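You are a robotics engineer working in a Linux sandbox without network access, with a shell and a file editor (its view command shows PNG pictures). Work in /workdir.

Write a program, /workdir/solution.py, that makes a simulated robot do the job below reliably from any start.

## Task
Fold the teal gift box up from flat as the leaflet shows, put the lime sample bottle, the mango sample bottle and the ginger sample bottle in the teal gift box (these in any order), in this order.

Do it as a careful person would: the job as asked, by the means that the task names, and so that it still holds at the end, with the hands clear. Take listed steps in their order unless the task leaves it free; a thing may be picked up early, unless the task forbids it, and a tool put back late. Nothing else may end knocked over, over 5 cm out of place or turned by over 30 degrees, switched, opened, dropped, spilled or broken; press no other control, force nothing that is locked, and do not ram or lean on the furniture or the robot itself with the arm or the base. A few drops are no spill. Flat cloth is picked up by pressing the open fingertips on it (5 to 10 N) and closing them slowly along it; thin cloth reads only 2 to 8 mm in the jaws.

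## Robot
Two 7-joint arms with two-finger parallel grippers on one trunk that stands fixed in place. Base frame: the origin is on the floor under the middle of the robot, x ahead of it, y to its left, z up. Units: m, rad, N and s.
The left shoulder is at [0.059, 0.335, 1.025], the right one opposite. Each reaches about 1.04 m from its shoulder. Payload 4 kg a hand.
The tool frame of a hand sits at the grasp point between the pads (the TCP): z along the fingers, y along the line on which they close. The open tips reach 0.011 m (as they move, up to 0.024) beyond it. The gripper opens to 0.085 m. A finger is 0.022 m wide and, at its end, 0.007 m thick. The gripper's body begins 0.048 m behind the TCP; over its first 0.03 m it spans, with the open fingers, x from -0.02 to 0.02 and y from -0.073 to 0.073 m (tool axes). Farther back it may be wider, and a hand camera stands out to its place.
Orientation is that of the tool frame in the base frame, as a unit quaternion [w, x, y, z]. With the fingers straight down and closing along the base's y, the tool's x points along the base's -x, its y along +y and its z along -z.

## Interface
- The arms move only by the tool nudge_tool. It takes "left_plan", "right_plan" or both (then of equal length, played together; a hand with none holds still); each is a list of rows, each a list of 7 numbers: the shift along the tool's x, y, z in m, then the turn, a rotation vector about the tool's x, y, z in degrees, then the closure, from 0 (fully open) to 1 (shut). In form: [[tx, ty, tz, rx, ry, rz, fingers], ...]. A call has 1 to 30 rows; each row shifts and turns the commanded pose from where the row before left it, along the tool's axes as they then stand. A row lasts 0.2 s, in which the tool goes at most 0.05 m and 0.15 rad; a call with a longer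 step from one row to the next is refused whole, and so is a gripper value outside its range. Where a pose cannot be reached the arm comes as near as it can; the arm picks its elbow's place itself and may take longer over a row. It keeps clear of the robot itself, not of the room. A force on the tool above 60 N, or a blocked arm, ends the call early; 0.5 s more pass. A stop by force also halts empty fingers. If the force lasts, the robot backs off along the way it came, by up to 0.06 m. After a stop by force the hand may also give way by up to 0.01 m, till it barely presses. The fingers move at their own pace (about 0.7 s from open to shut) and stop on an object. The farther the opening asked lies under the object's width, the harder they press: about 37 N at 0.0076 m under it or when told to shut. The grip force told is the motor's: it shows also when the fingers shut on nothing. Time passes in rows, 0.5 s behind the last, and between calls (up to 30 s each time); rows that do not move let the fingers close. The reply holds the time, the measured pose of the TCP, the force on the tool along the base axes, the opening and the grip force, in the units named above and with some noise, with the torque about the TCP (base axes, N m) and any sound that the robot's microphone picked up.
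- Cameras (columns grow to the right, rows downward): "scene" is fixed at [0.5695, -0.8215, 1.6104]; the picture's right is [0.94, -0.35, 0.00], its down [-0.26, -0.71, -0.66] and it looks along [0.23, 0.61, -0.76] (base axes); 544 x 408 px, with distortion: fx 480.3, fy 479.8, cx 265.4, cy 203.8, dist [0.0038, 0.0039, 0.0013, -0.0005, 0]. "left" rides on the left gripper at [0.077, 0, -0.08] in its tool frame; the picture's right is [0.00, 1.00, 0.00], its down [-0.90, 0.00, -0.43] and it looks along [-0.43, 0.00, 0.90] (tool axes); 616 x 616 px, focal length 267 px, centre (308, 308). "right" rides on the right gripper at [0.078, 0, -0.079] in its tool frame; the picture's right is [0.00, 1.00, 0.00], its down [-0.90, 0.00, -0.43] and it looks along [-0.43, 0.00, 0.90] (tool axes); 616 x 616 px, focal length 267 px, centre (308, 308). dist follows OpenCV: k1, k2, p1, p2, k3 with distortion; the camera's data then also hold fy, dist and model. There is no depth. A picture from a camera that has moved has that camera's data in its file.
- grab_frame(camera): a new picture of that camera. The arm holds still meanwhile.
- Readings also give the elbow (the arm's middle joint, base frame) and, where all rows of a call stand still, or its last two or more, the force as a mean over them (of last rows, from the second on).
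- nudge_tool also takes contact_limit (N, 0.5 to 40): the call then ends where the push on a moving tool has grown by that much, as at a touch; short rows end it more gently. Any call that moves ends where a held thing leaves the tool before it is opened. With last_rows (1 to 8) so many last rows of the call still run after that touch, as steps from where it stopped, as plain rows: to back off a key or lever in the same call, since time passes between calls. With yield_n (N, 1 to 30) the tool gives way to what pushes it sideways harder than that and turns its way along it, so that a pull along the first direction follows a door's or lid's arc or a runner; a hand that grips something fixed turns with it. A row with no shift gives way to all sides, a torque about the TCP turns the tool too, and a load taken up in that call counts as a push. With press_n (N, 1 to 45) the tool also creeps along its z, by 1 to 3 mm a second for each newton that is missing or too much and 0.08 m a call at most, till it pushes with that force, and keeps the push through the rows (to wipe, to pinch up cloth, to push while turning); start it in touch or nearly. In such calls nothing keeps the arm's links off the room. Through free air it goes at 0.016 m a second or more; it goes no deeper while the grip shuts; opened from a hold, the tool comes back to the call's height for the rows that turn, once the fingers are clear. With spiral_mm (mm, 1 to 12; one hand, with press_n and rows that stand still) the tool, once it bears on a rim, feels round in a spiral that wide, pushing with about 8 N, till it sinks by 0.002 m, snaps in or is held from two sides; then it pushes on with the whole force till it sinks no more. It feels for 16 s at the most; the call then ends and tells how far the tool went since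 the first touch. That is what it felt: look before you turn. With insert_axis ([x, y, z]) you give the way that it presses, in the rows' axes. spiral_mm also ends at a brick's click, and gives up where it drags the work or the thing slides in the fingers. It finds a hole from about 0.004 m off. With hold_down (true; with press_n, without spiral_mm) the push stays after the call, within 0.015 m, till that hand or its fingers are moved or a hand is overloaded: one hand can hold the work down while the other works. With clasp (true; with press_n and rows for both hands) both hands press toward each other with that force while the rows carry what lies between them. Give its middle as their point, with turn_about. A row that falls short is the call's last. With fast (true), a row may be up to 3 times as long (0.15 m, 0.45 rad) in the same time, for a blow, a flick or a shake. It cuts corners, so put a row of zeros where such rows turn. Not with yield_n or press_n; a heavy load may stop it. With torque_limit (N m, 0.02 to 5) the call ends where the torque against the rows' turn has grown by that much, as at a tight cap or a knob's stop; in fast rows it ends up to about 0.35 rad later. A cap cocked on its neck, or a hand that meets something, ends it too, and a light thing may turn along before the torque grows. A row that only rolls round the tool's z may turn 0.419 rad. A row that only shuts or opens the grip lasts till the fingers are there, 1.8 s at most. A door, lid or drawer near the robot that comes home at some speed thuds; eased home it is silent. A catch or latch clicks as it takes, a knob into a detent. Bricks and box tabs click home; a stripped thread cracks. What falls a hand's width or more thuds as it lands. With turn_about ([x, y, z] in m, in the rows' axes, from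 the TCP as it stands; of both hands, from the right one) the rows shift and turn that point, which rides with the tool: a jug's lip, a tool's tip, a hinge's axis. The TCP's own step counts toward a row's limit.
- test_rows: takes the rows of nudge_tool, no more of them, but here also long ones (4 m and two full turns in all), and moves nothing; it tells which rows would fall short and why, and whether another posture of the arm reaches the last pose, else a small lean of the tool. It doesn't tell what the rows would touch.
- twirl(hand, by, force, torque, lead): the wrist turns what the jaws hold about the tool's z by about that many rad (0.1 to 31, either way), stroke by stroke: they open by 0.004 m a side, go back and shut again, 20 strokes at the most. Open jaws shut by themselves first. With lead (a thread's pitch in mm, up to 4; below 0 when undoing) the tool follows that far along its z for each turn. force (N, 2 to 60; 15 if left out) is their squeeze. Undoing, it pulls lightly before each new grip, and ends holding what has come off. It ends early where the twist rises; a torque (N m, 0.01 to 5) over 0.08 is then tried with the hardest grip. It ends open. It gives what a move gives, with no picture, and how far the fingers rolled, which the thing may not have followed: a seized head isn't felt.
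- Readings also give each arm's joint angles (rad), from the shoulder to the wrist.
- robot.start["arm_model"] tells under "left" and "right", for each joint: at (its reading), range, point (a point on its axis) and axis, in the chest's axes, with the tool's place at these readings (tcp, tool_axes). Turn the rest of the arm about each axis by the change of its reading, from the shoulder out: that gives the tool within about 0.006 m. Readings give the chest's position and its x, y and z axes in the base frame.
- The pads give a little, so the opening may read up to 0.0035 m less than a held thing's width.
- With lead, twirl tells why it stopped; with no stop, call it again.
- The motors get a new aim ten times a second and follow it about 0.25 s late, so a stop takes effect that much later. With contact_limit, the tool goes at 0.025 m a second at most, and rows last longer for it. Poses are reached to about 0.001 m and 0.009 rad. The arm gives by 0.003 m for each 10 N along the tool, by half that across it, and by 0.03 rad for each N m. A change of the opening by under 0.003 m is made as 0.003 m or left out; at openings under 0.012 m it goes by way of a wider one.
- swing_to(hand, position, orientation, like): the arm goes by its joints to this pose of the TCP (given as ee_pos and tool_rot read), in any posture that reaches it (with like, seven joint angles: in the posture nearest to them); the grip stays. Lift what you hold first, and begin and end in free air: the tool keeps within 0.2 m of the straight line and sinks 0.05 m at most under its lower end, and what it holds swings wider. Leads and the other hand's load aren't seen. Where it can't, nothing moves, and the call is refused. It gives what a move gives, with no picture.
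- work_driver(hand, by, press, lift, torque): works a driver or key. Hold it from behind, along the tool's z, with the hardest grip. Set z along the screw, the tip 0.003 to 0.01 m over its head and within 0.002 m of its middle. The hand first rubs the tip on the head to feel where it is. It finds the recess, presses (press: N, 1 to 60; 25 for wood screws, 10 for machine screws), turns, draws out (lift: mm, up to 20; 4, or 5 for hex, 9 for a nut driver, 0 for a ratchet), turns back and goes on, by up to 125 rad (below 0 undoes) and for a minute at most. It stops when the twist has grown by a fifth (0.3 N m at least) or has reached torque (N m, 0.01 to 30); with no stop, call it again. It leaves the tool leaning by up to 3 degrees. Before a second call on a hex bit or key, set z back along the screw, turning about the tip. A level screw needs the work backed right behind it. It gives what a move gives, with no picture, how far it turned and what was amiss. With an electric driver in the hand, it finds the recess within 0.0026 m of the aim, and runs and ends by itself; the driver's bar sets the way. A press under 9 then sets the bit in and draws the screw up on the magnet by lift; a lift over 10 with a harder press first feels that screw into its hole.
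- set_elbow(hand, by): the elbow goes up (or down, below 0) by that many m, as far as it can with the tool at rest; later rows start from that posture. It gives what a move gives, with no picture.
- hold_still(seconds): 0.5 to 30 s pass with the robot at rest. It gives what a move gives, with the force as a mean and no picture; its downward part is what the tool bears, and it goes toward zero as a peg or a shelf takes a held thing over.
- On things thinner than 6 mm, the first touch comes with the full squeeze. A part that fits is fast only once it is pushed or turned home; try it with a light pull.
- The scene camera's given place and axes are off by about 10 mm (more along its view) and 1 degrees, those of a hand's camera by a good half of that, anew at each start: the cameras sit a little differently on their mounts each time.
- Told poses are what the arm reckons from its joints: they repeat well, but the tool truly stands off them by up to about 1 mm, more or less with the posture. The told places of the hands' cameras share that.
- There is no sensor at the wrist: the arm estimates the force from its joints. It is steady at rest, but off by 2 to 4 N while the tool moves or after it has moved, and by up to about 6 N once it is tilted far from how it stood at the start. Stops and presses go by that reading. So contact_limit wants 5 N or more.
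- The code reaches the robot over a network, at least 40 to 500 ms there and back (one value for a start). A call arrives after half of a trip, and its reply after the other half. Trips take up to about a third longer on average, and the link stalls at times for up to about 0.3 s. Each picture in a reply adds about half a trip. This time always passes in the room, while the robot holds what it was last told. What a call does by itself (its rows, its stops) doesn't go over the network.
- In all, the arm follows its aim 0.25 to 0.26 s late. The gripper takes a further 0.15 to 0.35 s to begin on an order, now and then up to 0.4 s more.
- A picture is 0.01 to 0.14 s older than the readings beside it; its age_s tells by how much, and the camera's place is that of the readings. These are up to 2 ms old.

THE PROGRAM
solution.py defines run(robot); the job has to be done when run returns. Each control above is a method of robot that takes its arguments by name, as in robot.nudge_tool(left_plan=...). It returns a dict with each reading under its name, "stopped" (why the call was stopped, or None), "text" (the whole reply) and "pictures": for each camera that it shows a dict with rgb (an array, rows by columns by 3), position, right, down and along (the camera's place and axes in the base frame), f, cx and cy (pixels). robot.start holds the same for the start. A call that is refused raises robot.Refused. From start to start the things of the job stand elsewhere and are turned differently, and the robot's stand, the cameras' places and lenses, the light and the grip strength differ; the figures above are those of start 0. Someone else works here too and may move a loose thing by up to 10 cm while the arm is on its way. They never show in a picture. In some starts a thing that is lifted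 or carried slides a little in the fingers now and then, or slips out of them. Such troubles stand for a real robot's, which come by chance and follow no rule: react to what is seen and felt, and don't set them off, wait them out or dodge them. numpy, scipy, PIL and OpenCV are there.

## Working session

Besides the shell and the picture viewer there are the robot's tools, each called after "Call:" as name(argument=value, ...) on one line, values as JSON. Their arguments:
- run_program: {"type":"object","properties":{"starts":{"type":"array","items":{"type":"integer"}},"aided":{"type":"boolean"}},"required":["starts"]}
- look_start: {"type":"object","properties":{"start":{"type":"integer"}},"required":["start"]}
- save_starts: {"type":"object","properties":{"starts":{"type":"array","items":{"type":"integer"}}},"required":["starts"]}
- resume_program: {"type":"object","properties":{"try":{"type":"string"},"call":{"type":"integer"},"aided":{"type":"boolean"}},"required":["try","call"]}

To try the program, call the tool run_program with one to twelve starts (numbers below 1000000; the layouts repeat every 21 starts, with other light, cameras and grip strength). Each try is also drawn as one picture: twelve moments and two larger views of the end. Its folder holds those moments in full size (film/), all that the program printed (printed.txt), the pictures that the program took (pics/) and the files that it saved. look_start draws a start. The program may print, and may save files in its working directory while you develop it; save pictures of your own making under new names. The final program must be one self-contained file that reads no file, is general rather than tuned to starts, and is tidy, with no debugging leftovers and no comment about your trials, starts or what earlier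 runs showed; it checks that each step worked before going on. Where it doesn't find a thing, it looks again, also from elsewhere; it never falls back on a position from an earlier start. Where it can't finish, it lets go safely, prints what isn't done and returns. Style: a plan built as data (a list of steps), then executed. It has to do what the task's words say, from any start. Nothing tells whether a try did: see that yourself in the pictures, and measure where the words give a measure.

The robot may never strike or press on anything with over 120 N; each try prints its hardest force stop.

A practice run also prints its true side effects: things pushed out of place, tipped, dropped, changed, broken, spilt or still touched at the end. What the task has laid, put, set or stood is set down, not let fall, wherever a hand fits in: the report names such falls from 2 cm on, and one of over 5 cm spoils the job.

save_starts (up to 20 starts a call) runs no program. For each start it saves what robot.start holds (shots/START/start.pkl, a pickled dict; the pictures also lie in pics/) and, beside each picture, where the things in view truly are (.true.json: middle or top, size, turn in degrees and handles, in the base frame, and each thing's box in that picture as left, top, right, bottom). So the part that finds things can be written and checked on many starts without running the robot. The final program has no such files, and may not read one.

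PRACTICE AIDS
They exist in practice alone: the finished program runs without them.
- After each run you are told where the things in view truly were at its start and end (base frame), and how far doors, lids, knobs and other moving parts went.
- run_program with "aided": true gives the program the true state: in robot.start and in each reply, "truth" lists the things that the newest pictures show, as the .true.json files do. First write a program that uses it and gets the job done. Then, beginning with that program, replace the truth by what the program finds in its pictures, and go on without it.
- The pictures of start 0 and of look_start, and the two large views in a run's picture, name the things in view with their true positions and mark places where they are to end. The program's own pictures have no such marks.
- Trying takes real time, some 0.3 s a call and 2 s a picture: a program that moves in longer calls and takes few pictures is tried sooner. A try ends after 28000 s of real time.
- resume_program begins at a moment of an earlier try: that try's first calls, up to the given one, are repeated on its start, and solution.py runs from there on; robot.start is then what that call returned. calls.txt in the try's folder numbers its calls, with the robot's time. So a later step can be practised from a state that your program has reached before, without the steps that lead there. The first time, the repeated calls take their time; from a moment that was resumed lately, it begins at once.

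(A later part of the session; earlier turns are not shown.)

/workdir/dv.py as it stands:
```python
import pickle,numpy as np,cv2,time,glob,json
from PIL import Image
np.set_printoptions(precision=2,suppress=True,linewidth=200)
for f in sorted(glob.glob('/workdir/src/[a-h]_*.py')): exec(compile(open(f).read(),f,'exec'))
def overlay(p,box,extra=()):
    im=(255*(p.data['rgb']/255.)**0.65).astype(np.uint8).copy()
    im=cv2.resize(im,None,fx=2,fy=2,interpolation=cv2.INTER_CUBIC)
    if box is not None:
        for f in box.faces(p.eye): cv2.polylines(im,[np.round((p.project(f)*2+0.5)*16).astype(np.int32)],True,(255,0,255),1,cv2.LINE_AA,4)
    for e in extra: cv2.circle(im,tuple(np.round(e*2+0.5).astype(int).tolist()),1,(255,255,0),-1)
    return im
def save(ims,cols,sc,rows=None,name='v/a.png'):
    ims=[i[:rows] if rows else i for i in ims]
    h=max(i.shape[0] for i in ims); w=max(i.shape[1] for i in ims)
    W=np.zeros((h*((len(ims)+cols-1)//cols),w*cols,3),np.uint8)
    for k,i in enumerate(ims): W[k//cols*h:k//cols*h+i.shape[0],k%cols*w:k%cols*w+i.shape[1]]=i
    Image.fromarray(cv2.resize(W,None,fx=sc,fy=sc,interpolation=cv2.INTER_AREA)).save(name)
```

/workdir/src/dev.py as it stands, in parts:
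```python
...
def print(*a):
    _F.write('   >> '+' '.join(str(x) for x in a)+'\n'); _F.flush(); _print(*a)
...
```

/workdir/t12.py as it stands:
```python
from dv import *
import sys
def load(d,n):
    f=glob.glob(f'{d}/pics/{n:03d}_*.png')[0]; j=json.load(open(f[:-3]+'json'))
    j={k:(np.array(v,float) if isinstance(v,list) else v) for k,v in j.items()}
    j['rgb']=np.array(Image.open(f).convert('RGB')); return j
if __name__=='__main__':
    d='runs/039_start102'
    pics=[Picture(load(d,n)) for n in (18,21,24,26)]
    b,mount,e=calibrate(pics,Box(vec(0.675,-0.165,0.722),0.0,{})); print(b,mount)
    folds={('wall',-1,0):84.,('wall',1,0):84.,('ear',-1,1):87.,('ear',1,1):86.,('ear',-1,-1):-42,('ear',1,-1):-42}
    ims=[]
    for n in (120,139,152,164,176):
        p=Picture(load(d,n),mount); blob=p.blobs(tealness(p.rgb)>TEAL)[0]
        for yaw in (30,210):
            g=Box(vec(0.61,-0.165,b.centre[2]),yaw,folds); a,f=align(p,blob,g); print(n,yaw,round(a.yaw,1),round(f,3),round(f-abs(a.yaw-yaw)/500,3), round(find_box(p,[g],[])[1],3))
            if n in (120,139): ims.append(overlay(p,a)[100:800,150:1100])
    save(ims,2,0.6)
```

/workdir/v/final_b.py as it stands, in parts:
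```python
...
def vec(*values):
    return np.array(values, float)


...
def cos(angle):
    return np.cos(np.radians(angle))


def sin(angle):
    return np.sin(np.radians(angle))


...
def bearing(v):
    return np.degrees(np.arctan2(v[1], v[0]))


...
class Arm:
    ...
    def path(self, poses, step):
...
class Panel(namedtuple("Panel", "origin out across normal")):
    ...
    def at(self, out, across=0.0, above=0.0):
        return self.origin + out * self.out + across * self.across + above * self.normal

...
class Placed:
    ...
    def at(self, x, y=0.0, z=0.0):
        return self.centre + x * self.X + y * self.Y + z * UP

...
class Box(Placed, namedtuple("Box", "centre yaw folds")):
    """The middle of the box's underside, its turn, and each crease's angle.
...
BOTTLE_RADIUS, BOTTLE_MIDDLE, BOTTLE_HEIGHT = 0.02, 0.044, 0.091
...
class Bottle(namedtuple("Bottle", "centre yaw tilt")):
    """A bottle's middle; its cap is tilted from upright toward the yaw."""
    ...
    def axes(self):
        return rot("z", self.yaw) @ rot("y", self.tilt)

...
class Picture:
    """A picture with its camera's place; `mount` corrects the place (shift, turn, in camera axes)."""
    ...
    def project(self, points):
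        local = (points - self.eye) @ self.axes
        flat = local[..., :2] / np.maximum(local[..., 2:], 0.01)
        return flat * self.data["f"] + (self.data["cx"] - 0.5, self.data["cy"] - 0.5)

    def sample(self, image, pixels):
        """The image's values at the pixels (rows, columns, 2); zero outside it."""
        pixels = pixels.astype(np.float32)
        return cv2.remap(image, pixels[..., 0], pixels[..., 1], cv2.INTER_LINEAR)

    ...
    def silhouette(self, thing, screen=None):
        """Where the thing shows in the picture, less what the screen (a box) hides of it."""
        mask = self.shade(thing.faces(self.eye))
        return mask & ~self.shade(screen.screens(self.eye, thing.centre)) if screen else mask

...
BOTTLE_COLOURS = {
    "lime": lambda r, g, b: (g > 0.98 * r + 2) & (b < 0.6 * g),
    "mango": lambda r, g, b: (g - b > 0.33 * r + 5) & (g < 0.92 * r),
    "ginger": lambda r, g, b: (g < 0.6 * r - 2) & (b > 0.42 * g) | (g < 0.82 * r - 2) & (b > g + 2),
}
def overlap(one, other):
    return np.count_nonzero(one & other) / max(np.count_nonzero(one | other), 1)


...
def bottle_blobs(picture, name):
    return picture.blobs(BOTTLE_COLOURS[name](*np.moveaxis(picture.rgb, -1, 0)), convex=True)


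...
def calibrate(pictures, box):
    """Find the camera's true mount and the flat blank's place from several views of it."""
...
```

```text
truly, parts that move: teal gift box right front ear turns from 90 (shut) to 0 (open) degrees: 0 at the start, -75.7 to 167.2 on the way, 89.5 at the end; teal gift box front wall turns from 90 (shut) to 0 (open) degrees: 0 at the start, 0 to 160.4 on the way, 89.8 at the end; teal gift box right outer wall turns from 90 (shut) to 0 (open) degrees: 0 at the start, 0 to 90.6 on the way, 89.4 at the end; teal gift box right wall top turns from 90 (shut) to 0 (open) degrees: 0 at the start, 0 to 97.8 on the way, 92.2 at the end; teal gift box right inner wall turns from 90 (shut) to 0 (open) degrees: 0 at the start, 0 to 109.1 on the way, 87 at the end; teal gift box left front ear turns from 90 (shut) to 0 (open) degrees: 0 at the start, -75.7 to 172 on the way, 89.5 at the end; teal gift box left inner wall turns from 90 (shut) to 0 (open) degrees: 0 at the start, 0 to 107.6 on the way, 86.8 at the end; teal gift box left wall top turns from 90 (shut) to 0 (open) degrees: 0 at the start, 0 to 95.4 on the way, 92.4 at the end
The box is folded and holds the three bottles.

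start 314159: the program ran to its end; ended at 687 s after 265 calls; force stops 0; side effects: none; picture: runs/041_start314159/film.png
truly, at the start (base frame, m): teal gift box middle [0.675, -0.115, 0.723], turned -90.0 degrees; lime sample bottle middle [0.796, 0.224, 0.768], turned 142.0 degrees; teal gift box inside top [0.679, -0.115, 0.725], turned -90.0 degrees; mango sample bottle middle [0.708, 0.279, 0.768], turned -151.0 degrees; ginger sample bottle middle [0.85, -0.499, 0.768], turned -81.0 degrees; teal gift box right front ear middle [0.591, -0.252, 0.723], turned to 0.0 degrees (shut 90.0, open 0.0); teal gift box front wall middle [0.589, -0.115, 0.723], turned to 0.0 degrees (shut 90.0, open 0.0); teal gift box right outer wall middle [0.675, -0.253, 0.723], turned to 0.0 degrees (shut 90.0, open 0.0); teal gift box right wall top middle [0.675, -0.28, 0.723], turned to 0.0 degrees (shut 90.0, open 0.0); teal gift box right inner wall middle [0.675, -0.307, 0.723], turned to 0.0 degrees (shut 90.0, open 0.0); teal gift box left front ear middle [0.591, 0.022, 0.723], turned to 0.0 degrees (shut 90.0, open 0.0); teal gift box right back ear middle [0.759, -0.252, 0.723], turned to 0.0 degrees (shut 90.0, open 0.0); bamboo board middle [0.73, -0.115, 0.722], turned -90.0 degrees; teal gift box back wall middle [0.761, -0.115, 0.723], turned to 0.0 degrees (shut 90.0, open 0.0); teal gift box left outer wall middle [0.675, 0.022, 0.723], turned to 0.0 degrees (shut 90.0, open 0.0)
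truly, at the end (base frame, m): teal gift box middle [0.662, -0.114, 0.723], turned -90.0 degrees; lime sample bottle middle [0.687, -0.116, 0.771], turned 125.0 degrees; mango sample bottle middle [0.64, -0.062, 0.771], turned -151.0 degrees; ginger sample bottle middle [0.638, -0.169, 0.771], turned -64.0 degrees; teal gift box right wall top middle [0.663, -0.224, 0.771], turned to 92.3 degrees (shut 90.0, open 0.0); teal gift box right outer wall middle [0.663, -0.228, 0.748], turned to 89.4 degrees (shut 90.0, open 0.0); teal gift box front wall middle [0.6, -0.115, 0.748], turned to 89.8 degrees (shut 90.0, open 0.0); teal gift box back wall middle [0.724, -0.114, 0.748], turned to 89.6 degrees (shut 90.0, open 0.0); teal gift box left wall top middle [0.661, -0.004, 0.771], turned to 92.5 degrees (shut 90.0, open 0.0)
truly, parts that move: teal gift box right front ear turns from 90 (shut) to 0 (open) degrees: 0 at the start, -76.9 to 168.2 on the way, 89.5 at the end; teal gift box front wall turns from 90 (shut) to 0 (open) degrees: 0 at the start, 0 to 160.6 on the way, 89.8 at the end; teal gift box right outer wall turns from 90 (shut) to 0 (open) degrees: 0 at the start, 0 to 90.6 on the way, 89.4 at the end; teal gift box right wall top turns from 90 (shut) to 0 (open) degrees: 0 at the start, 0 to 96.5 on the way, 92.3 at the end; teal gift box right inner wall turns from 90 (shut) to 0 (open) degrees: 0 at the start, 0 to 108.6 on the way, 86.9 at the end; teal gift box left front ear turns from 90 (shut) to 0 (open) degrees: 0 at the start, -76.9 to 172 on the way, 89.5 at the end; teal gift box right back ear turns from 90 (shut) to 0 (open) degrees: 0 at the start, -76.7 to 171.4 on the way, 89.5 at the end; teal gift box back wall turns from 90 (shut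) to 0 (open) degrees: 0 at the start, 0 to 160.6 on the way, 89.6 at the end
The box is folded and holds the three bottles.

start 420001: the program ran to its end; ended at 623 s after 264 calls; force stops 0; side effects: none; picture: runs/041_start420001/film.png
truly, at the start (base frame, m): teal gift box middle [0.671, -0.132, 0.723], turned -90.0 degrees; lime sample bottle middle [0.774, 0.281, 0.768], turned 123.0 degrees; teal gift box inside top [0.675, -0.132, 0.725], turned -90.0 degrees; mango sample bottle middle [0.743, 0.16, 0.768], turned -130.0 degrees; ginger sample bottle middle [0.841, -0.279, 0.768], turned 41.0 degrees; teal gift box right front ear middle [0.587, -0.269, 0.723], turned to 0.0 degrees (shut 90.0, open 0.0); teal gift box left front ear middle [0.587, 0.004, 0.723], turned to 0.0 degrees (shut 90.0, open 0.0); teal gift box front wall middle [0.586, -0.132, 0.723], turned to 0.0 degrees (shut 90.0, open 0.0); teal gift box left inner wall middle [0.671, 0.059, 0.723], turned to 0.0 degrees (shut 90.0, open 0.0); teal gift box left wall top middle [0.671, 0.033, 0.723], turned to 0.0 degrees (shut 90.0, open 0.0); teal gift box right outer wall middle [0.671, -0.27, 0.723], turned to 0.0 degrees (shut 90.0, open 0.0); teal gift box right wall top middle [0.671, -0.297, 0.723], turned to 0.0 degrees (shut 90.0, open 0.0); teal gift box right inner wall middle [0.671, -0.324, 0.723], turned to 0.0 degrees (shut 90.0, open 0.0); teal gift box left outer wall middle [0.671, 0.005, 0.723], turned to 0.0 degrees (shut 90.0, open 0.0); teal gift box right back ear middle [0.756, -0.269, 0.723], turned to 0.0 degrees (shut 90.0, open 0.0); teal gift box left back ear middle [0.755, 0.005, 0.723], turned to 0.0 degrees (shut 90.0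, open 0.0)
truly, at the end (base frame, m): teal gift box middle [0.657, -0.131, 0.723], turned -90.0 degrees; lime sample bottle middle [0.634, -0.079, 0.771], turned 131.0 degrees; teal gift box inside top [0.661, -0.131, 0.725], turned -90.0 degrees; mango sample bottle middle [0.68, -0.132, 0.771], turned -113.0 degrees; ginger sample bottle middle [0.633, -0.185, 0.771], turned 42.0 degrees; teal gift box right wall top middle [0.657, -0.242, 0.771], turned to 92.1 degrees (shut 90.0, open 0.0); teal gift box right outer wall middle [0.658, -0.245, 0.748], turned to 89.4 degrees (shut 90.0, open 0.0); teal gift box right inner wall middle [0.657, -0.238, 0.748], turned to 87.0 degrees (shut 90.0, open 0.0); teal gift box front wall middle [0.595, -0.132, 0.748], turned to 89.8 degrees (shut 90.0, open 0.0); teal gift box back wall middle [0.718, -0.131, 0.748], turned to 89.7 degrees (shut 90.0, open 0.0); teal gift box left wall top middle [0.656, -0.021, 0.771], turned to 92.2 degrees (shut 90.0, open 0.0); teal gift box left inner wall middle [0.656, -0.025, 0.748], turned to 86.9 degrees (shut 90.0, open 0.0); teal gift box left outer wall middle [0.656, -0.018, 0.748], turned to 89.4 degrees (shut 90.0, open 0.0); bamboo board middle [0.727, -0.132, 0.722], turned -90.0 degrees
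truly, parts that move: teal gift box right front ear turns from 90 (shut) to 0 (open) degrees: 0 at the start, -76.4 to 168.7 on the way, 89.5 at the end; teal gift box left front ear turns from 90 (shut) to 0 (open) degrees: 0 at the start, -76.4 to 171.1 on the way, 89.5 at the end; teal gift box front wall turns from 90 (shut) to 0 (open) degrees: 0 at the start, 0 to 160.5 on the way, 89.8 at the end; teal gift box left inner wall turns from 90 (shut) to 0 (open) degrees: 0 at the start, 0 to 109.8 on the way, 86.9 at the end; teal gift box left wall top turns from 90 (shut) to 0 (open) degrees: 0 at the start, 0 to 93.7 on the way, 92.2 at the end; teal gift box right outer wall turns from 90 (shut) to 0 (open) degrees: 0 at the start, 0 to 90.6 on the way, 89.4 at the end; teal gift box right wall top turns from 90 (shut) to 0 (open) degrees: 0 at the start, 0 to 96.5 on the way, 92.1 at the end; teal gift box right inner wall turns from 90 (shut) to 0 (open) degrees: 0 at the start, 0 to 109 on the way, 87 at the end
The box is folded and holds the three bottles.

start 555557: the program ran to its end; ended at 626 s after 271 calls; force stops 0; side effects: none; picture: runs/041_start555557/film.png
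truly, at the start (base frame, m): teal gift box middle [0.675, -0.115, 0.723], turned -90.0 degrees; lime sample bottle middle [0.875, 0.041, 0.768], turned 162.0 degrees; teal gift box inside top [0.679, -0.115, 0.725], turned -90.0 degrees; mango sample bottle middle [0.746, 0.303, 0.768], turned 174.0 degrees; ginger sample bottle middle [0.833, -0.127, 0.768], turned 151.0 degrees; teal gift box left front ear middle [0.591, 0.022, 0.723], turned to 0.0 degrees (shut 90.0, open 0.0); teal gift box right front ear middle [0.591, -0.252, 0.723], turned to 0.0 degrees (shut 90.0, open 0.0); teal gift box left inner wall middle [0.675, 0.076, 0.723], turned to 0.0 degrees (shut 90.0, open 0.0); teal gift box left wall top middle [0.675, 0.05, 0.723], turned to 0.0 degrees (shut 90.0, open 0.0); teal gift box left outer wall middle [0.675, 0.022, 0.723], turned to 0.0 degrees (shut 90.0, open 0.0); teal gift box front wall middle [0.589, -0.115, 0.723], turned to 0.0 degrees (shut 90.0, open 0.0); teal gift box right outer wall middle [0.675, -0.253, 0.723], turned to 0.0 degrees (shut 90.0, open 0.0); teal gift box right wall top middle [0.675, -0.28, 0.723], turned to 0.0 degrees (shut 90.0, open 0.0); teal gift box right inner wall middle [0.675, -0.307, 0.723], turned to 0.0 degrees (shut 90.0, open 0.0); teal gift box left back ear middle [0.759, 0.022, 0.723], turned to 0.0 degrees (shut 90.0, open 0.0); teal gift box right back ear middle [0.759, -0.252, 0.723], turned to 0.0 degrees (shut 90.0, open 0.0)
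truly, at the end (base frame, m): teal gift box middle [0.662, -0.049, 0.723], turned -90.0 degrees; lime sample bottle middle [0.689, -0.049, 0.771], turned -180.0 degrees; mango sample bottle middle [0.64, 0.004, 0.771], turned 176.0 degrees; ginger sample bottle middle [0.64, -0.102, 0.771], turned 138.0 degrees; teal gift box right wall top middle [0.662, -0.159, 0.771], turned to 92.2 degrees (shut 90.0, open 0.0); teal gift box right outer wall middle [0.662, -0.162, 0.748], turned to 89.4 degrees (shut 90.0, open 0.0); teal gift box right inner wall middle [0.662, -0.155, 0.748], turned to 87.0 degrees (shut 90.0, open 0.0); teal gift box front wall middle [0.6, -0.049, 0.748], turned to 89.7 degrees (shut 90.0, open 0.0); teal gift box left wall top middle [0.661, 0.061, 0.771], turned to 92.3 degrees (shut 90.0, open 0.0); teal gift box left outer wall middle [0.661, 0.065, 0.748], turned to 89.4 degrees (shut 90.0, open 0.0)
truly, parts that move: teal gift box left front ear turns from 90 (shut) to 0 (open) degrees: 0 at the start, -77.4 to 171.7 on the way, 89.5 at the end; teal gift box right front ear turns from 90 (shut) to 0 (open) degrees: 0 at the start, -77.4 to 169.1 on the way, 89.5 at the end; teal gift box left inner wall turns from 90 (shut) to 0 (open) degrees: 0 at the start, 0 to 108.9 on the way, 86.9 at the end; teal gift box left wall top turns from 90 (shut) to 0 (open) degrees: 0 at the start, 0 to 94.9 on the way, 92.3 at the end; teal gift box left outer wall turns from 90 (shut) to 0 (open) degrees: 0 at the start, 0 to 90.6 on the way, 89.4 at the end; teal gift box front wall turns from 90 (shut) to 0 (open) degrees: 0 at the start, 0 to 160.7 on the way, 89.7 at the end; teal gift box right outer wall turns from 90 (shut) to 0 (open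) degrees: 0 at the start, 0 to 90.6 on the way, 89.4 at the end; teal gift box right wall top turns from 90 (shut) to 0 (open) degrees: 0 at the start, 0 to 97.5 on the way, 92.2 at the end
The box is folded and holds the three bottles.

start 678901: the program ran to its end; ended at 618 s after 260 calls; force stops 0; side effects: none; picture: runs/041_start678901/film.png
truly, at the start (base frame, m): teal gift box middle [0.678, -0.122, 0.723], turned -89.0 degrees; lime sample bottle middle [0.731, 0.123, 0.768], turned -89.0 degrees; teal gift box inside top [0.682, -0.122, 0.725], turned -89.0 degrees; mango sample bottle middle [0.721, 0.269, 0.768], turned -150.0 degrees; ginger sample bottle middle [0.853, -0.251, 0.768], turned 80.0 degrees; teal gift box right front ear middle [0.595, -0.259, 0.723], turned to 0.0 degrees (shut 90.0, open 0.0); teal gift box right wall top middle [0.68, -0.286, 0.723], turned to 0.0 degrees (shut 90.0, open 0.0); teal gift box right inner wall middle [0.68, -0.313, 0.723], turned to 0.0 degrees (shut 90.0, open 0.0); teal gift box right outer wall middle [0.68, -0.259, 0.723], turned to 0.0 degrees (shut 90.0, open 0.0); teal gift box left front ear middle [0.593, 0.014, 0.723], turned to 0.0 degrees (shut 90.0, open 0.0); teal gift box front wall middle [0.593, -0.122, 0.723], turned to 0.0 degrees (shut 90.0, open 0.0); teal gift box left inner wall middle [0.677, 0.07, 0.723], turned to 0.0 degrees (shut 90.0, open 0.0); teal gift box left wall top middle [0.677, 0.043, 0.723], turned to 0.0 degrees (shut 90.0, open 0.0); teal gift box left outer wall middle [0.677, 0.016, 0.723], turned to 0.0 degrees (shut 90.0, open 0.0); teal gift box right back ear middle [0.764, -0.258, 0.723], turned to 0.0 degrees (shut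 90.0, open 0.0); bamboo board middle [0.733, -0.121, 0.722], turned -89.0 degrees
truly, at the end (base frame, m): teal gift box middle [0.664, -0.121, 0.723], turned -90.0 degrees; lime sample bottle middle [0.687, -0.121, 0.771], turned -78.0 degrees; mango sample bottle middle [0.639, -0.068, 0.771], turned -149.0 degrees; ginger sample bottle middle [0.642, -0.174, 0.771], turned 80.0 degrees; teal gift box right wall top middle [0.665, -0.231, 0.771], turned to 92.3 degrees (shut 90.0, open 0.0); teal gift box right outer wall middle [0.665, -0.234, 0.748], turned to 89.4 degrees (shut 90.0, open 0.0); teal gift box right inner wall middle [0.665, -0.227, 0.748], turned to 86.9 degrees (shut 90.0, open 0.0); teal gift box front wall middle [0.603, -0.121, 0.748], turned to 89.7 degrees (shut 90.0, open 0.0); teal gift box back wall middle [0.726, -0.12, 0.748], turned to 89.6 degrees (shut 90.0, open 0.0); teal gift box left wall top middle [0.663, -0.011, 0.771], turned to 92.8 degrees (shut 90.0, open 0.0)
truly, parts that move: teal gift box right front ear turns from 90 (shut) to 0 (open) degrees: 0 at the start, -77.2 to 169.9 on the way, 89.5 at the end; teal gift box right wall top turns from 90 (shut) to 0 (open) degrees: 0 at the start, 0 to 97.5 on the way, 92.3 at the end; teal gift box right inner wall turns from 90 (shut) to 0 (open) degrees: 0 at the start, 0 to 108.7 on the way, 86.9 at the end; teal gift box right outer wall turns from 90 (shut) to 0 (open) degrees: 0 at the start, 0 to 90.6 on the way, 89.4 at the end; teal gift box left front ear turns from 90 (shut) to 0 (open) degrees: 0 at the start, -77.2 to 170.6 on the way, 89.5 at the end; teal gift box front wall turns from 90 (shut) to 0 (open) degrees: 0 at the start, 0 to 160.6 on the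 way, 89.7 at the end; teal gift box left inner wall turns from 90 (shut) to 0 (open) degrees: 0 at the start, 0 to 108.6 on the way, 86.4 at the end; teal gift box left wall top turns from 90 (shut) to 0 (open) degrees: 0 at the start, 0 to 98 on the way, 92.8 at the end
The box is folded and holds the three bottles.

start 808088: the program ran to its end; ended at 636 s after 272 calls; force stops 0; side effects: none; picture: runs/041_start808088/film.png
truly, at the start (base frame, m): teal gift box middle [0.679, -0.115, 0.723], turned -89.0 degrees; lime sample bottle middle [0.649, 0.139, 0.768], turned 148.0 degrees; teal gift box inside top [0.683, -0.114, 0.725], turned -89.0 degrees; mango sample bottle middle [0.847, 0.19, 0.768], turned -154.0 degrees; ginger sample bottle middle [0.831, -0.114, 0.768], turned 77.0 degrees; teal gift box left front ear middle [0.594, 0.022, 0.723], turned to 0.0 degrees (shut 90.0, open 0.0); teal gift box right front ear middle [0.596, -0.252, 0.723], turned to 0.0 degrees (shut 90.0, open 0.0); teal gift box left inner wall middle [0.678, 0.077, 0.723], turned to 0.0 degrees (shut 90.0, open 0.0); teal gift box left wall top middle [0.678, 0.05, 0.723], turned to 0.0 degrees (shut 90.0, open 0.0); teal gift box left outer wall middle [0.678, 0.023, 0.723], turned to 0.0 degrees (shut 90.0, open 0.0); teal gift box front wall middle [0.594, -0.115, 0.723], turned to 0.0 degrees (shut 90.0, open 0.0); teal gift box right outer wall middle [0.68, -0.252, 0.723], turned to 0.0 degrees (shut 90.0, open 0.0); teal gift box right wall top middle [0.681, -0.279, 0.723], turned to 0.0 degrees (shut 90.0, open 0.0); teal gift box right inner wall middle [0.681, -0.306, 0.723], turned to 0.0 degrees (shut 90.0, open 0.0);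 teal gift box left back ear middle [0.762, 0.023, 0.723], turned to 0.0 degrees (shut 90.0, open 0.0); teal gift box right back ear middle [0.765, -0.251, 0.723], turned to 0.0 degrees (shut 90.0, open 0.0)
truly, at the end (base frame, m): teal gift box middle [0.666, -0.208, 0.723], turned -89.0 degrees; lime sample bottle middle [0.687, -0.207, 0.771], turned 166.0 degrees; teal gift box inside top [0.67, -0.208, 0.725], turned -89.0 degrees; mango sample bottle middle [0.641, -0.155, 0.771], turned -144.0 degrees; ginger sample bottle middle [0.643, -0.26, 0.771], turned 58.0 degrees; teal gift box front wall middle [0.604, -0.209, 0.748], turned to 89.6 degrees (shut 90.0, open 0.0); teal gift box right wall top middle [0.667, -0.318, 0.771], turned to 90.8 degrees (shut 90.0, open 0.0); teal gift box right inner wall middle [0.667, -0.314, 0.748], turned to 88.4 degrees (shut 90.0, open 0.0); teal gift box right outer wall middle [0.667, -0.321, 0.748], turned to 89.4 degrees (shut 90.0, open 0.0); teal gift box left wall top middle [0.664, -0.098, 0.771], turned to 92.3 degrees (shut 90.0, open 0.0); teal gift box back wall middle [0.727, -0.207, 0.748], turned to 89.5 degrees (shut 90.0, open 0.0); teal gift box left inner wall middle [0.664, -0.101, 0.748], turned to 86.9 degrees (shut 90.0, open 0.0); teal gift box left outer wall middle [0.664, -0.094, 0.748], turned to 89.4 degrees (shut 90.0, open 0.0)
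truly, parts that move: teal gift box left front ear turns from 90 (shut) to 0 (open) degrees: 0 at the start, -58.8 to 172 on the way, 89.5 at the end; teal gift box right front ear turns from 90 (shut) to 0 (open) degrees: 0 at the start, -58.8 to 164.6 on the way, 89.5 at the end; teal gift box left inner wall turns from 90 (shut) to 0 (open) degrees: 0 at the start, 0 to 109.2 on the way, 86.9 at the end; teal gift box left wall top turns from 90 (shut) to 0 (open) degrees: 0 at the start, 0 to 93.7 on the way, 92.3 at the end; teal gift box left outer wall turns from 90 (shut) to 0 (open) degrees: 0 at the start, 0 to 90.7 on the way, 89.4 at the end; teal gift box front wall turns from 90 (shut) to 0 (open) degrees: 0 at the start, 0 to 156 on the way, 89.6 at the end; teal gift box right outer wall turns from 90 (shut) to 0 (open) degrees: 0 at the start, 0 to 90.7 on the way, 89.4 at the end; teal gift box right wall top turns from 90 (shut) to 0 (open) degrees: 0 at the start, 0 to 91.4 on the way, 90.8 at the end
The box is folded and holds the three bottles.

start 999331: the program ran to its end; ended at 631 s after 264 calls; force stops 0; side effects: none; picture: runs/041_start999331/film.png
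truly, at the start (base frame, m): teal gift box middle [0.675, -0.165, 0.723], turned -90.0 degrees; lime sample bottle middle [0.669, 0.147, 0.768], turned -22.0 degrees; teal gift box inside top [0.679, -0.165, 0.725], turned -90.0 degrees; mango sample bottle middle [0.744, 0.252, 0.768], turned -24.0 degrees; ginger sample bottle middle [0.875, -0.425, 0.768], turned -124.0 degrees; teal gift box right front ear middle [0.591, -0.302, 0.723], turned to 0.0 degrees (shut 90.0, open 0.0); teal gift box front wall middle [0.589, -0.165, 0.723], turned to 0.0 degrees (shut 90.0, open 0.0); teal gift box right outer wall middle [0.675, -0.303, 0.723], turned to 0.0 degrees (shut 90.0, open 0.0); teal gift box right wall top middle [0.675, -0.33, 0.723], turned to 0.0 degrees (shut 90.0, open 0.0); teal gift box right inner wall middle [0.675, -0.357, 0.723], turned to 0.0 degrees (shut 90.0, open 0.0)
truly, at the end (base frame, m): teal gift box middle [0.661, -0.164, 0.723], turned -89.0 degrees; lime sample bottle middle [0.687, -0.165, 0.771], turned -3.0 degrees; mango sample bottle middle [0.64, -0.113, 0.771], turned -14.0 degrees; ginger sample bottle middle [0.64, -0.219, 0.771], turned -116.0 degrees; teal gift box right wall top middle [0.662, -0.274, 0.771], turned to 92.2 degrees (shut 90.0, open 0.0); teal gift box front wall middle [0.6, -0.165, 0.748], turned to 89.9 degrees (shut 90.0, open 0.0); teal gift box right outer wall middle [0.662, -0.278, 0.748], turned to 89.4 degrees (shut 90.0, open 0.0); teal gift box right inner wall middle [0.662, -0.271, 0.748], turned to 86.9 degrees (shut 90.0, open 0.0); teal gift box back wall middle [0.723, -0.164, 0.748], turned to 89.8 degrees (shut 90.0, open 0.0); teal gift box left wall top middle [0.66,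 -0.054, 0.771], turned to 92.3 degrees (shut 90.0, open 0.0); teal gift box left inner wall middle [0.66, -0.058, 0.748], turned to 86.8 degrees (shut 90.0, open 0.0); teal gift box left outer wall middle [0.66, -0.051, 0.748], turned to 89.4 degrees (shut 90.0, open 0.0); bamboo board middle [0.731, -0.165, 0.722], turned -90.0 degrees
truly, parts that move: teal gift box right front ear turns from 90 (shut) to 0 (open) degrees: 0 at the start, -75.4 to 167 on the way, 89.5 at the end; teal gift box front wall turns from 90 (shut) to 0 (open) degrees: 0 at the start, 0 to 160.3 on the way, 89.9 at the end; teal gift box right outer wall turns from 90 (shut) to 0 (open) degrees: 0 at the start, 0 to 90.9 on the way, 89.4 at the end; teal gift box right wall top turns from 90 (shut) to 0 (open) degrees: 0 at the start, 0 to 97.2 on the way, 92.2 at the end; teal gift box right inner wall turns from 90 (shut) to 0 (open) degrees: 0 at the start, 0 to 109.2 on the way, 86.9 at the end; teal gift box right back ear turns from 90 (shut) to 0 (open) degrees: 0 at the start, -75.4 to 171 on the way, 89.5 at the end; teal gift box left front ear turns from 90 (shut) to 0 (open) degrees: 0 at the start, -75.4 to 172 on the way, 89.5 at the end; teal gift box back wall turns from 90 (shut) to 0 (open) degrees: 0 at the start, 0 to 160.3 on the way, 89.8 at the end
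The box is folded and holds the three bottles.
```

```bash
cd /workdir; ls runs/041_start40412/pics/*_left.png | xargs -n1 basename | head -24 | tr '\n' ' '; cat > t13.py <<'EOF'
from t12 import *
d='runs/041_start40412'
ns=sorted(int(f.split('/')[-1].split('_')[0]) for f in glob.glob(d+'/pics/*_left.png'))
pics=[Picture(load(d,n)) for n in ns[2:5]]
b,mount,e=calibrate(pics,Box(vec(0.679,-0.115,0.722),1.0,{})); print(b.centre*1e3,mount)
truth=Bottle(vec(0.65,0.139,0.722+BOTTLE_MIDDLE),0.,0.)
ims=[]
for n in [n for n in ns if n>200][:4]+ns[5:7]:
    p=Picture(load(d,n),mount); bl=bottle_blobs(p,'lime'); sil=p.silhouette(truth)
    print(n,[round(overlap(sil,x),2) for x in bl],[int(x.sum()) for x in bl],int(sil.sum()))
    c=p.project(truth.centre).astype(int); im=(255*(p.data['rgb']/255.)**0.7).astype(np.uint8); m=im.copy()
    m[BOTTLE_COLOURS['lime'](*np.moveaxis(p.rgb,-1,0))]=(255,0,255)
    x0,y0=max(c[0]-150,0),max(c[1]-100,0)
    ims.append(np.concatenate([im[y0:y0+200,x0:x0+300],m[y0:y0+200,x0:x0+300]],1))
save(ims,2,1.0)
EOF
python3 t13.py
```

```text
000_left.png 005_left.png 008_left.png 011_left.png 014_left.png 030_left.png 033_left.png 044_left.png 047_left.png 058_left.png 061_left.png 1004_left.png 1006_left.png 1014_left.png 1016_left.png 1018_left.png 1020_left.png 1028_left.png 1030_left.png 1039_left.png 1041_left.png 1051_left.png 1053_left.png 1055_left.png [ 678.58 -114.16  722.26] [ 0.   -0.   -0.01 -0.02 -0.    0.  ]
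292 [np.float64(0.35), np.float64(0.27)] [1151, 879] 3258
295 [np.float64(0.37), np.float64(0.3)] [1197, 980] 3254
297 [np.float64(0.44), np.float64(0.0)] [695, 246] 1563
299 [np.float64(0.37), np.float64(0.33), np.float64(0.0)] [1091, 937, 182] 2820
30 [np.float64(0.12)] [207] 1793
33 [np.float64(0.88), np.float64(0.0)] [1831, 234] 2072xargs: basename: terminated by signal 13
```

View /workdir/v/a.png

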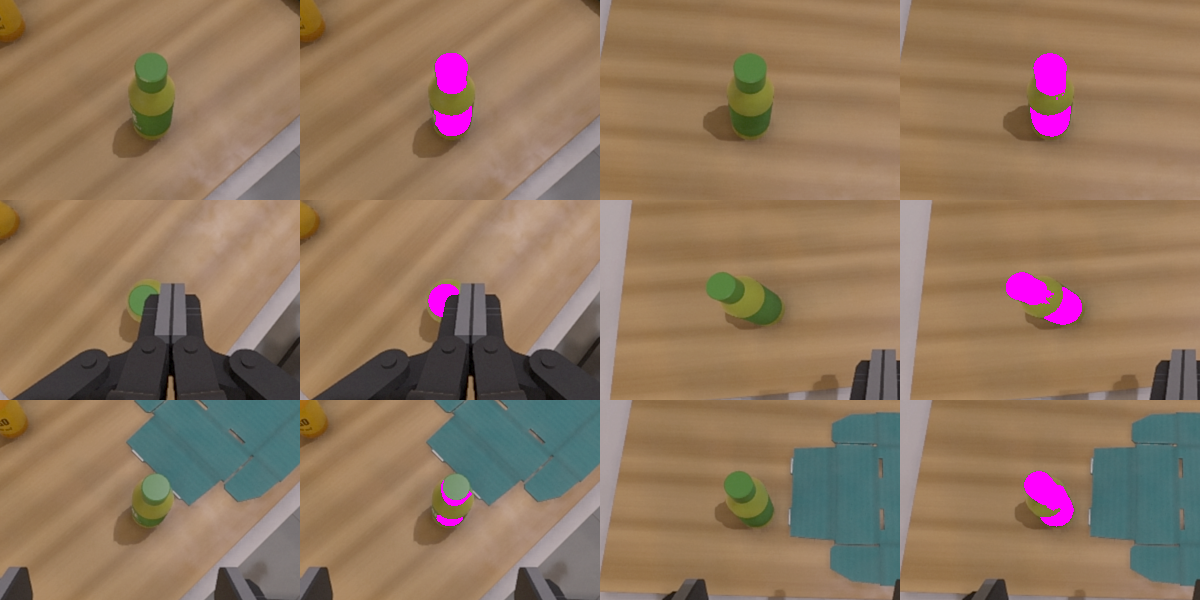

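```bash
cd /workdir && ls shots | tr '\n' ' '; cat t8.py | head -30; python3 - <<'EOF'
import json,glob
f=glob.glob('/workdir/shots/3/**/*scene*.true.json',recursive=True); print(f)
j=json.load(open(f[0])); t=j['things'] if isinstance(j,dict) else j
print([x for x in t if 'bottle' in x['name']][0])
EOF
```

```text
0 1 10 11 12 13 14 15 16 17 18 19 2 3 4 5 6 7 8 9 exec(open('dv.py').read())
import re,sys
R={k:[] for k in BOTTLE_COLOURS}
for r in sorted(glob.glob('runs/03[0-9]_*')+glob.glob('runs/02[89]_*')):
    try: S=pickle.load(open(r+'/shots.pkl','rb')); st=pickle.load(open(r+'/states.pkl','rb')); L=open(r+'/log.txt').read()
    except Exception: continue
    kind={int(a):b for a,b in re.findall(r'\[(\d+)\] pic \w+ (\w+)',L)}
    mounts=st[-1][2]['mounts']
    for n,c,p,T in S:
        if kind.get(n) not in('take_bottle','spot_bottles'): continue
        P=Picture(p,mounts[c=='right'])
        for name in BOTTLE_COLOURS:
            t=T.get(name+' sample bottle')
            if not t or t['centre'][2]>0.7695 or t['tilt']>5: continue
            known=Bottle(vec(*t['centre'][:2],0.766),0,0.); u=P.project(known.centre)
            top=np.linalg.norm((P.eye-known.centre)[:2])<0.05
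            if not(50<u[0]<566 and 60<u[1]<(320 if not top else 420)): continue
            R[name].append((top,match(P,bottle_blobs(P,name),known),r[5:],n))
for k,v in R.items():
    for top in(0,1):
        x=sorted((round(a[1],2),a[2],a[3]) for a in v if a[0]==top); print(k,top,len(x),'med',x[len(x)//2][0],x[:4])
['/workdir/shots/3/pics/000_scene.true.json']
{'name': 'lime sample bottle', 'centre': [0.655, 0.287, 0.768], 'size': [0.04, 0.04, 0.092], 'yaw': -9.0, 'tilt': 0, 'foot_top_z': [0.722, 0.814], 'box': [244, 351, 265, 380]}
```

```bash
cd /workdir && cat > t14.py <<'EOF'
from t12 import *
import re,os
from multiprocessing import Pool
def layout(start):
    for s in (start%21,):
        f=f'shots/{s}/pics/000_scene.true.json'
        if not os.path.exists(f): return dict(box=vec(0.675,-0.115),lime=vec(0.796,0.224),mango=vec(0.708,0.279),ginger=vec(0.85,-0.499))
        T={}
        for f in glob.glob(f'shots/{s}/pics/*.true.json'):
            j=json.load(open(f))
            for x in (j['things'] if isinstance(j,dict) else j): T[x['name']]=x
        return dict(box=vec(*T['teal gift box']['centre'][:2]),**{k:vec(*T[k+' sample bottle']['centre'][:2]) for k in BOTTLE_COLOURS if k+' sample bottle' in T})
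def one(d):
    start=int(d.split('start')[1]); L=layout(start); out={}
    for cam in('left','right'):
        ns=sorted(int(f.split('/')[-1].split('_')[0]) for f in glob.glob(d+f'/pics/*_{cam}.png')); ns=[n for n in ns if n]
        def ld(n):
            f=f'{d}/pics/{n:03d}_{cam}.png'; j=json.load(open(f[:-3]+'json')); j={k:(np.array(v,float) if isinstance(v,list) else v) for k,v in j.items()}
            j['rgb']=np.array(Image.open(f).convert('RGB')); return j
        cal=ns[1:4] if cam=='left' else ns[:4]
        pics=[Picture(ld(n)) for n in cal]
        b,mount,e=calibrate(pics,Box(vec(*L['box'],0.722),0.0,{}))
        views=[]
        for n in ns[:200]:
            if n>330: break
            j=ld(n); p=Picture(j,mount)
            for k in BOTTLE_COLOURS:
                if k not in L: continue
                t=Bottle(vec(*L[k]+vec(0.001,0),0.722+BOTTLE_MIDDLE),0.,0.); u=p.project(t.centre); dist=np.linalg.norm(p.eye-t.centre)
                close=abs(dist-0.25)<0.012 and abs(u[0]-308)<15 and n>200
                early=n<70 and n not in cal and 80<u[0]<536 and 60<u[1]<300 and dist<0.5 and abs(p.axes[2,2])<0.6
                if close or early: views.append((n,k,close,j,tuple(t)))
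        out[cam]=dict(cal=[p.data for p in pics],box=tuple(b),mount=mount,views=views,good=np.mean(abs(e)<1))
    return d,out
if __name__=='__main__':
    ds=sorted(glob.glob('runs/039_*')+glob.glob('runs/04[01]_*')+glob.glob('runs/032_*')+glob.glob('runs/036_*')+glob.glob('runs/030_*')+glob.glob('runs/029_*'))
    with Pool(8) as P: R=dict(P.map(one,ds))
    pickle.dump(R,open('/tmp/col.pkl','wb')); print(len(R),[(d,c,round(v['good'],2)) for d,o in R.items() for c,v in o.items() if v['good']<0.85], sum(len(v['views']) for o in R.values() for v in o.values()))
EOF
nproc; time python3 t14.py
cat > t15.py <<'EOF'
from dv import *
R=pickle.load(open('/tmp/col.pkl','rb'))
def colours(v):
    b=Box(*v['box']); T=[];W=[];S=[]
    for j in v['cal']:
        p=Picture(j,v['mount'])
        g=lambda xs,ys:(lambda a:a[a.max(1)>0])(p.sample(p.rgb,p.project(np.array([[b.at(x,y) for x in xs] for y in ys]))).reshape(-1,3))
        T.append(g(np.linspace(-.1,.1,30),np.linspace(-.1,.1,30))); W.append(g(np.linspace(.125,.2,15),np.linspace(-.2,.2,40))); S.append(g(np.linspace(-.145,-.132,5),np.linspace(-.2,.2,40)))
    return [np.median(np.concatenate(x)/np.concatenate(x)[:,1:2].clip(1),0) for x in (T,W,S)]
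def shoulder(v,name,h,r):
    out=[]
    for n,k,close,j,t in v['views']:
        if k!=name or not close: continue
        p=Picture(j,v['mount']); t=Bottle(*t); a=bearing(p.eye-t.centre)
        pts=np.array([[t.centre+vec(r*cos(a+d),r*sin(a+d),h+dh-BOTTLE_MIDDLE) for d in range(-50,51,10)] for dh in(-0.001,0,0.001)])
        c=p.sample(p.rgb,p.project(pts)).reshape(-1,3); out.append(np.median(c/c[:,1:2],0))
    return np.median(out,0) if out else np.full(3,np.nan)
if __name__=='__main__':
    A=np.array([colours(v)+[shoulder(v,'lime',0.06,0.017),shoulder(v,'mango',0.06,0.017),shoulder(v,'mango',0.091,0.006),shoulder(v,'lime',0.091,0.006),shoulder(v,'ginger',0.06,0.017),shoulder(v,'ginger',0.091,0.006)] for o in R.values() for v in o.values()])
    np.set_printoptions(precision=3)
    for i,n in enumerate('teal wood table limeSh mangoSh mangoCap limeCap gingerSh gingerCap'.split()):
        print(n,'r/g',np.nanpercentile(A[:,i,0],[0,50,100]),'b/g',np.nanpercentile(A[:,i,2],[0,50,100]),'sd raw/teal/wood/table',[np.nanstd(np.log(A[:,i,0]/x)).round(3).item() for x in(1,A[:,0,0],A[:,1,0],A[:,2,0])],[np.nanstd(np.log(A[:,i,2]/x)).round(3).item() for x in(1,A[:,0,2],A[:,1,2],A[:,2,2])])
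EOF
python3 t15.py
```

```text
2
57 [] 261
teal r/g [0.409 0.456 0.526] b/g [1.044 1.15  1.249] sd raw/teal/wood/table [0.047, 0.0, 0.021, 0.02] [0.032, 0.0, 0.007, 0.008]
wood r/g [1.134 1.257 1.395] b/g [0.629 0.693 0.757] sd raw/teal/wood/table [0.035, 0.021, 0.0, 0.006] [0.034, 0.007, 0.0, 0.013]
table r/g [0.895 0.988 1.1  ] b/g [1.02  1.116 1.208] sd raw/teal/wood/table [0.034, 0.02, 0.006, 0.0] [0.031, 0.008, 0.013, 0.0]
limeSh r/g [0.852 0.947 1.056] b/g [0.225 0.289 0.391] sd raw/teal/wood/table [0.045, 0.019, 0.015, 0.014] [0.117, 0.098, 0.096, 0.099]
mangoSh r/g [1.504 1.69  1.876] b/g [0.1   0.152 0.306] sd raw/teal/wood/table [0.042, 0.027, 0.016, 0.018] [0.361, 0.353, 0.349, 0.354]
mangoCap r/g [1.189 1.301 1.408] b/g [0.167 0.217 0.307] sd raw/teal/wood/table [0.033, 0.022, 0.008, 0.007] [0.104, 0.093, 0.092, 0.093]
limeCap r/g [0.457 0.514 0.594] b/g [0.402 0.434 0.475] sd raw/teal/wood/table [0.054, 0.015, 0.024, 0.023] [0.04, 0.042, 0.039, 0.041]
gingerSh r/g [1.906 2.222 2.334] b/g [0.395 0.493 0.616] sd raw/teal/wood/table [0.04, 0.032, 0.022, 0.023] [0.105, 0.101, 0.1, 0.101]
gingerCap r/g [2.833 3.232 3.537] b/g [0.853 0.995 1.121] sd raw/teal/wood/table [0.049, 0.036, 0.034, 0.036] [0.051, 0.032, 0.034, 0.034]
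real	1m16.963s
user	2m25.763s
sys	0m4.451s
/workdir/t15.py:16: RuntimeWarning: invalid value encountered in divide
  c=p.sample(p.rgb,p.project(pts)).reshape(-1,3); out.append(np.median(c/c[:,1:2],0))
```

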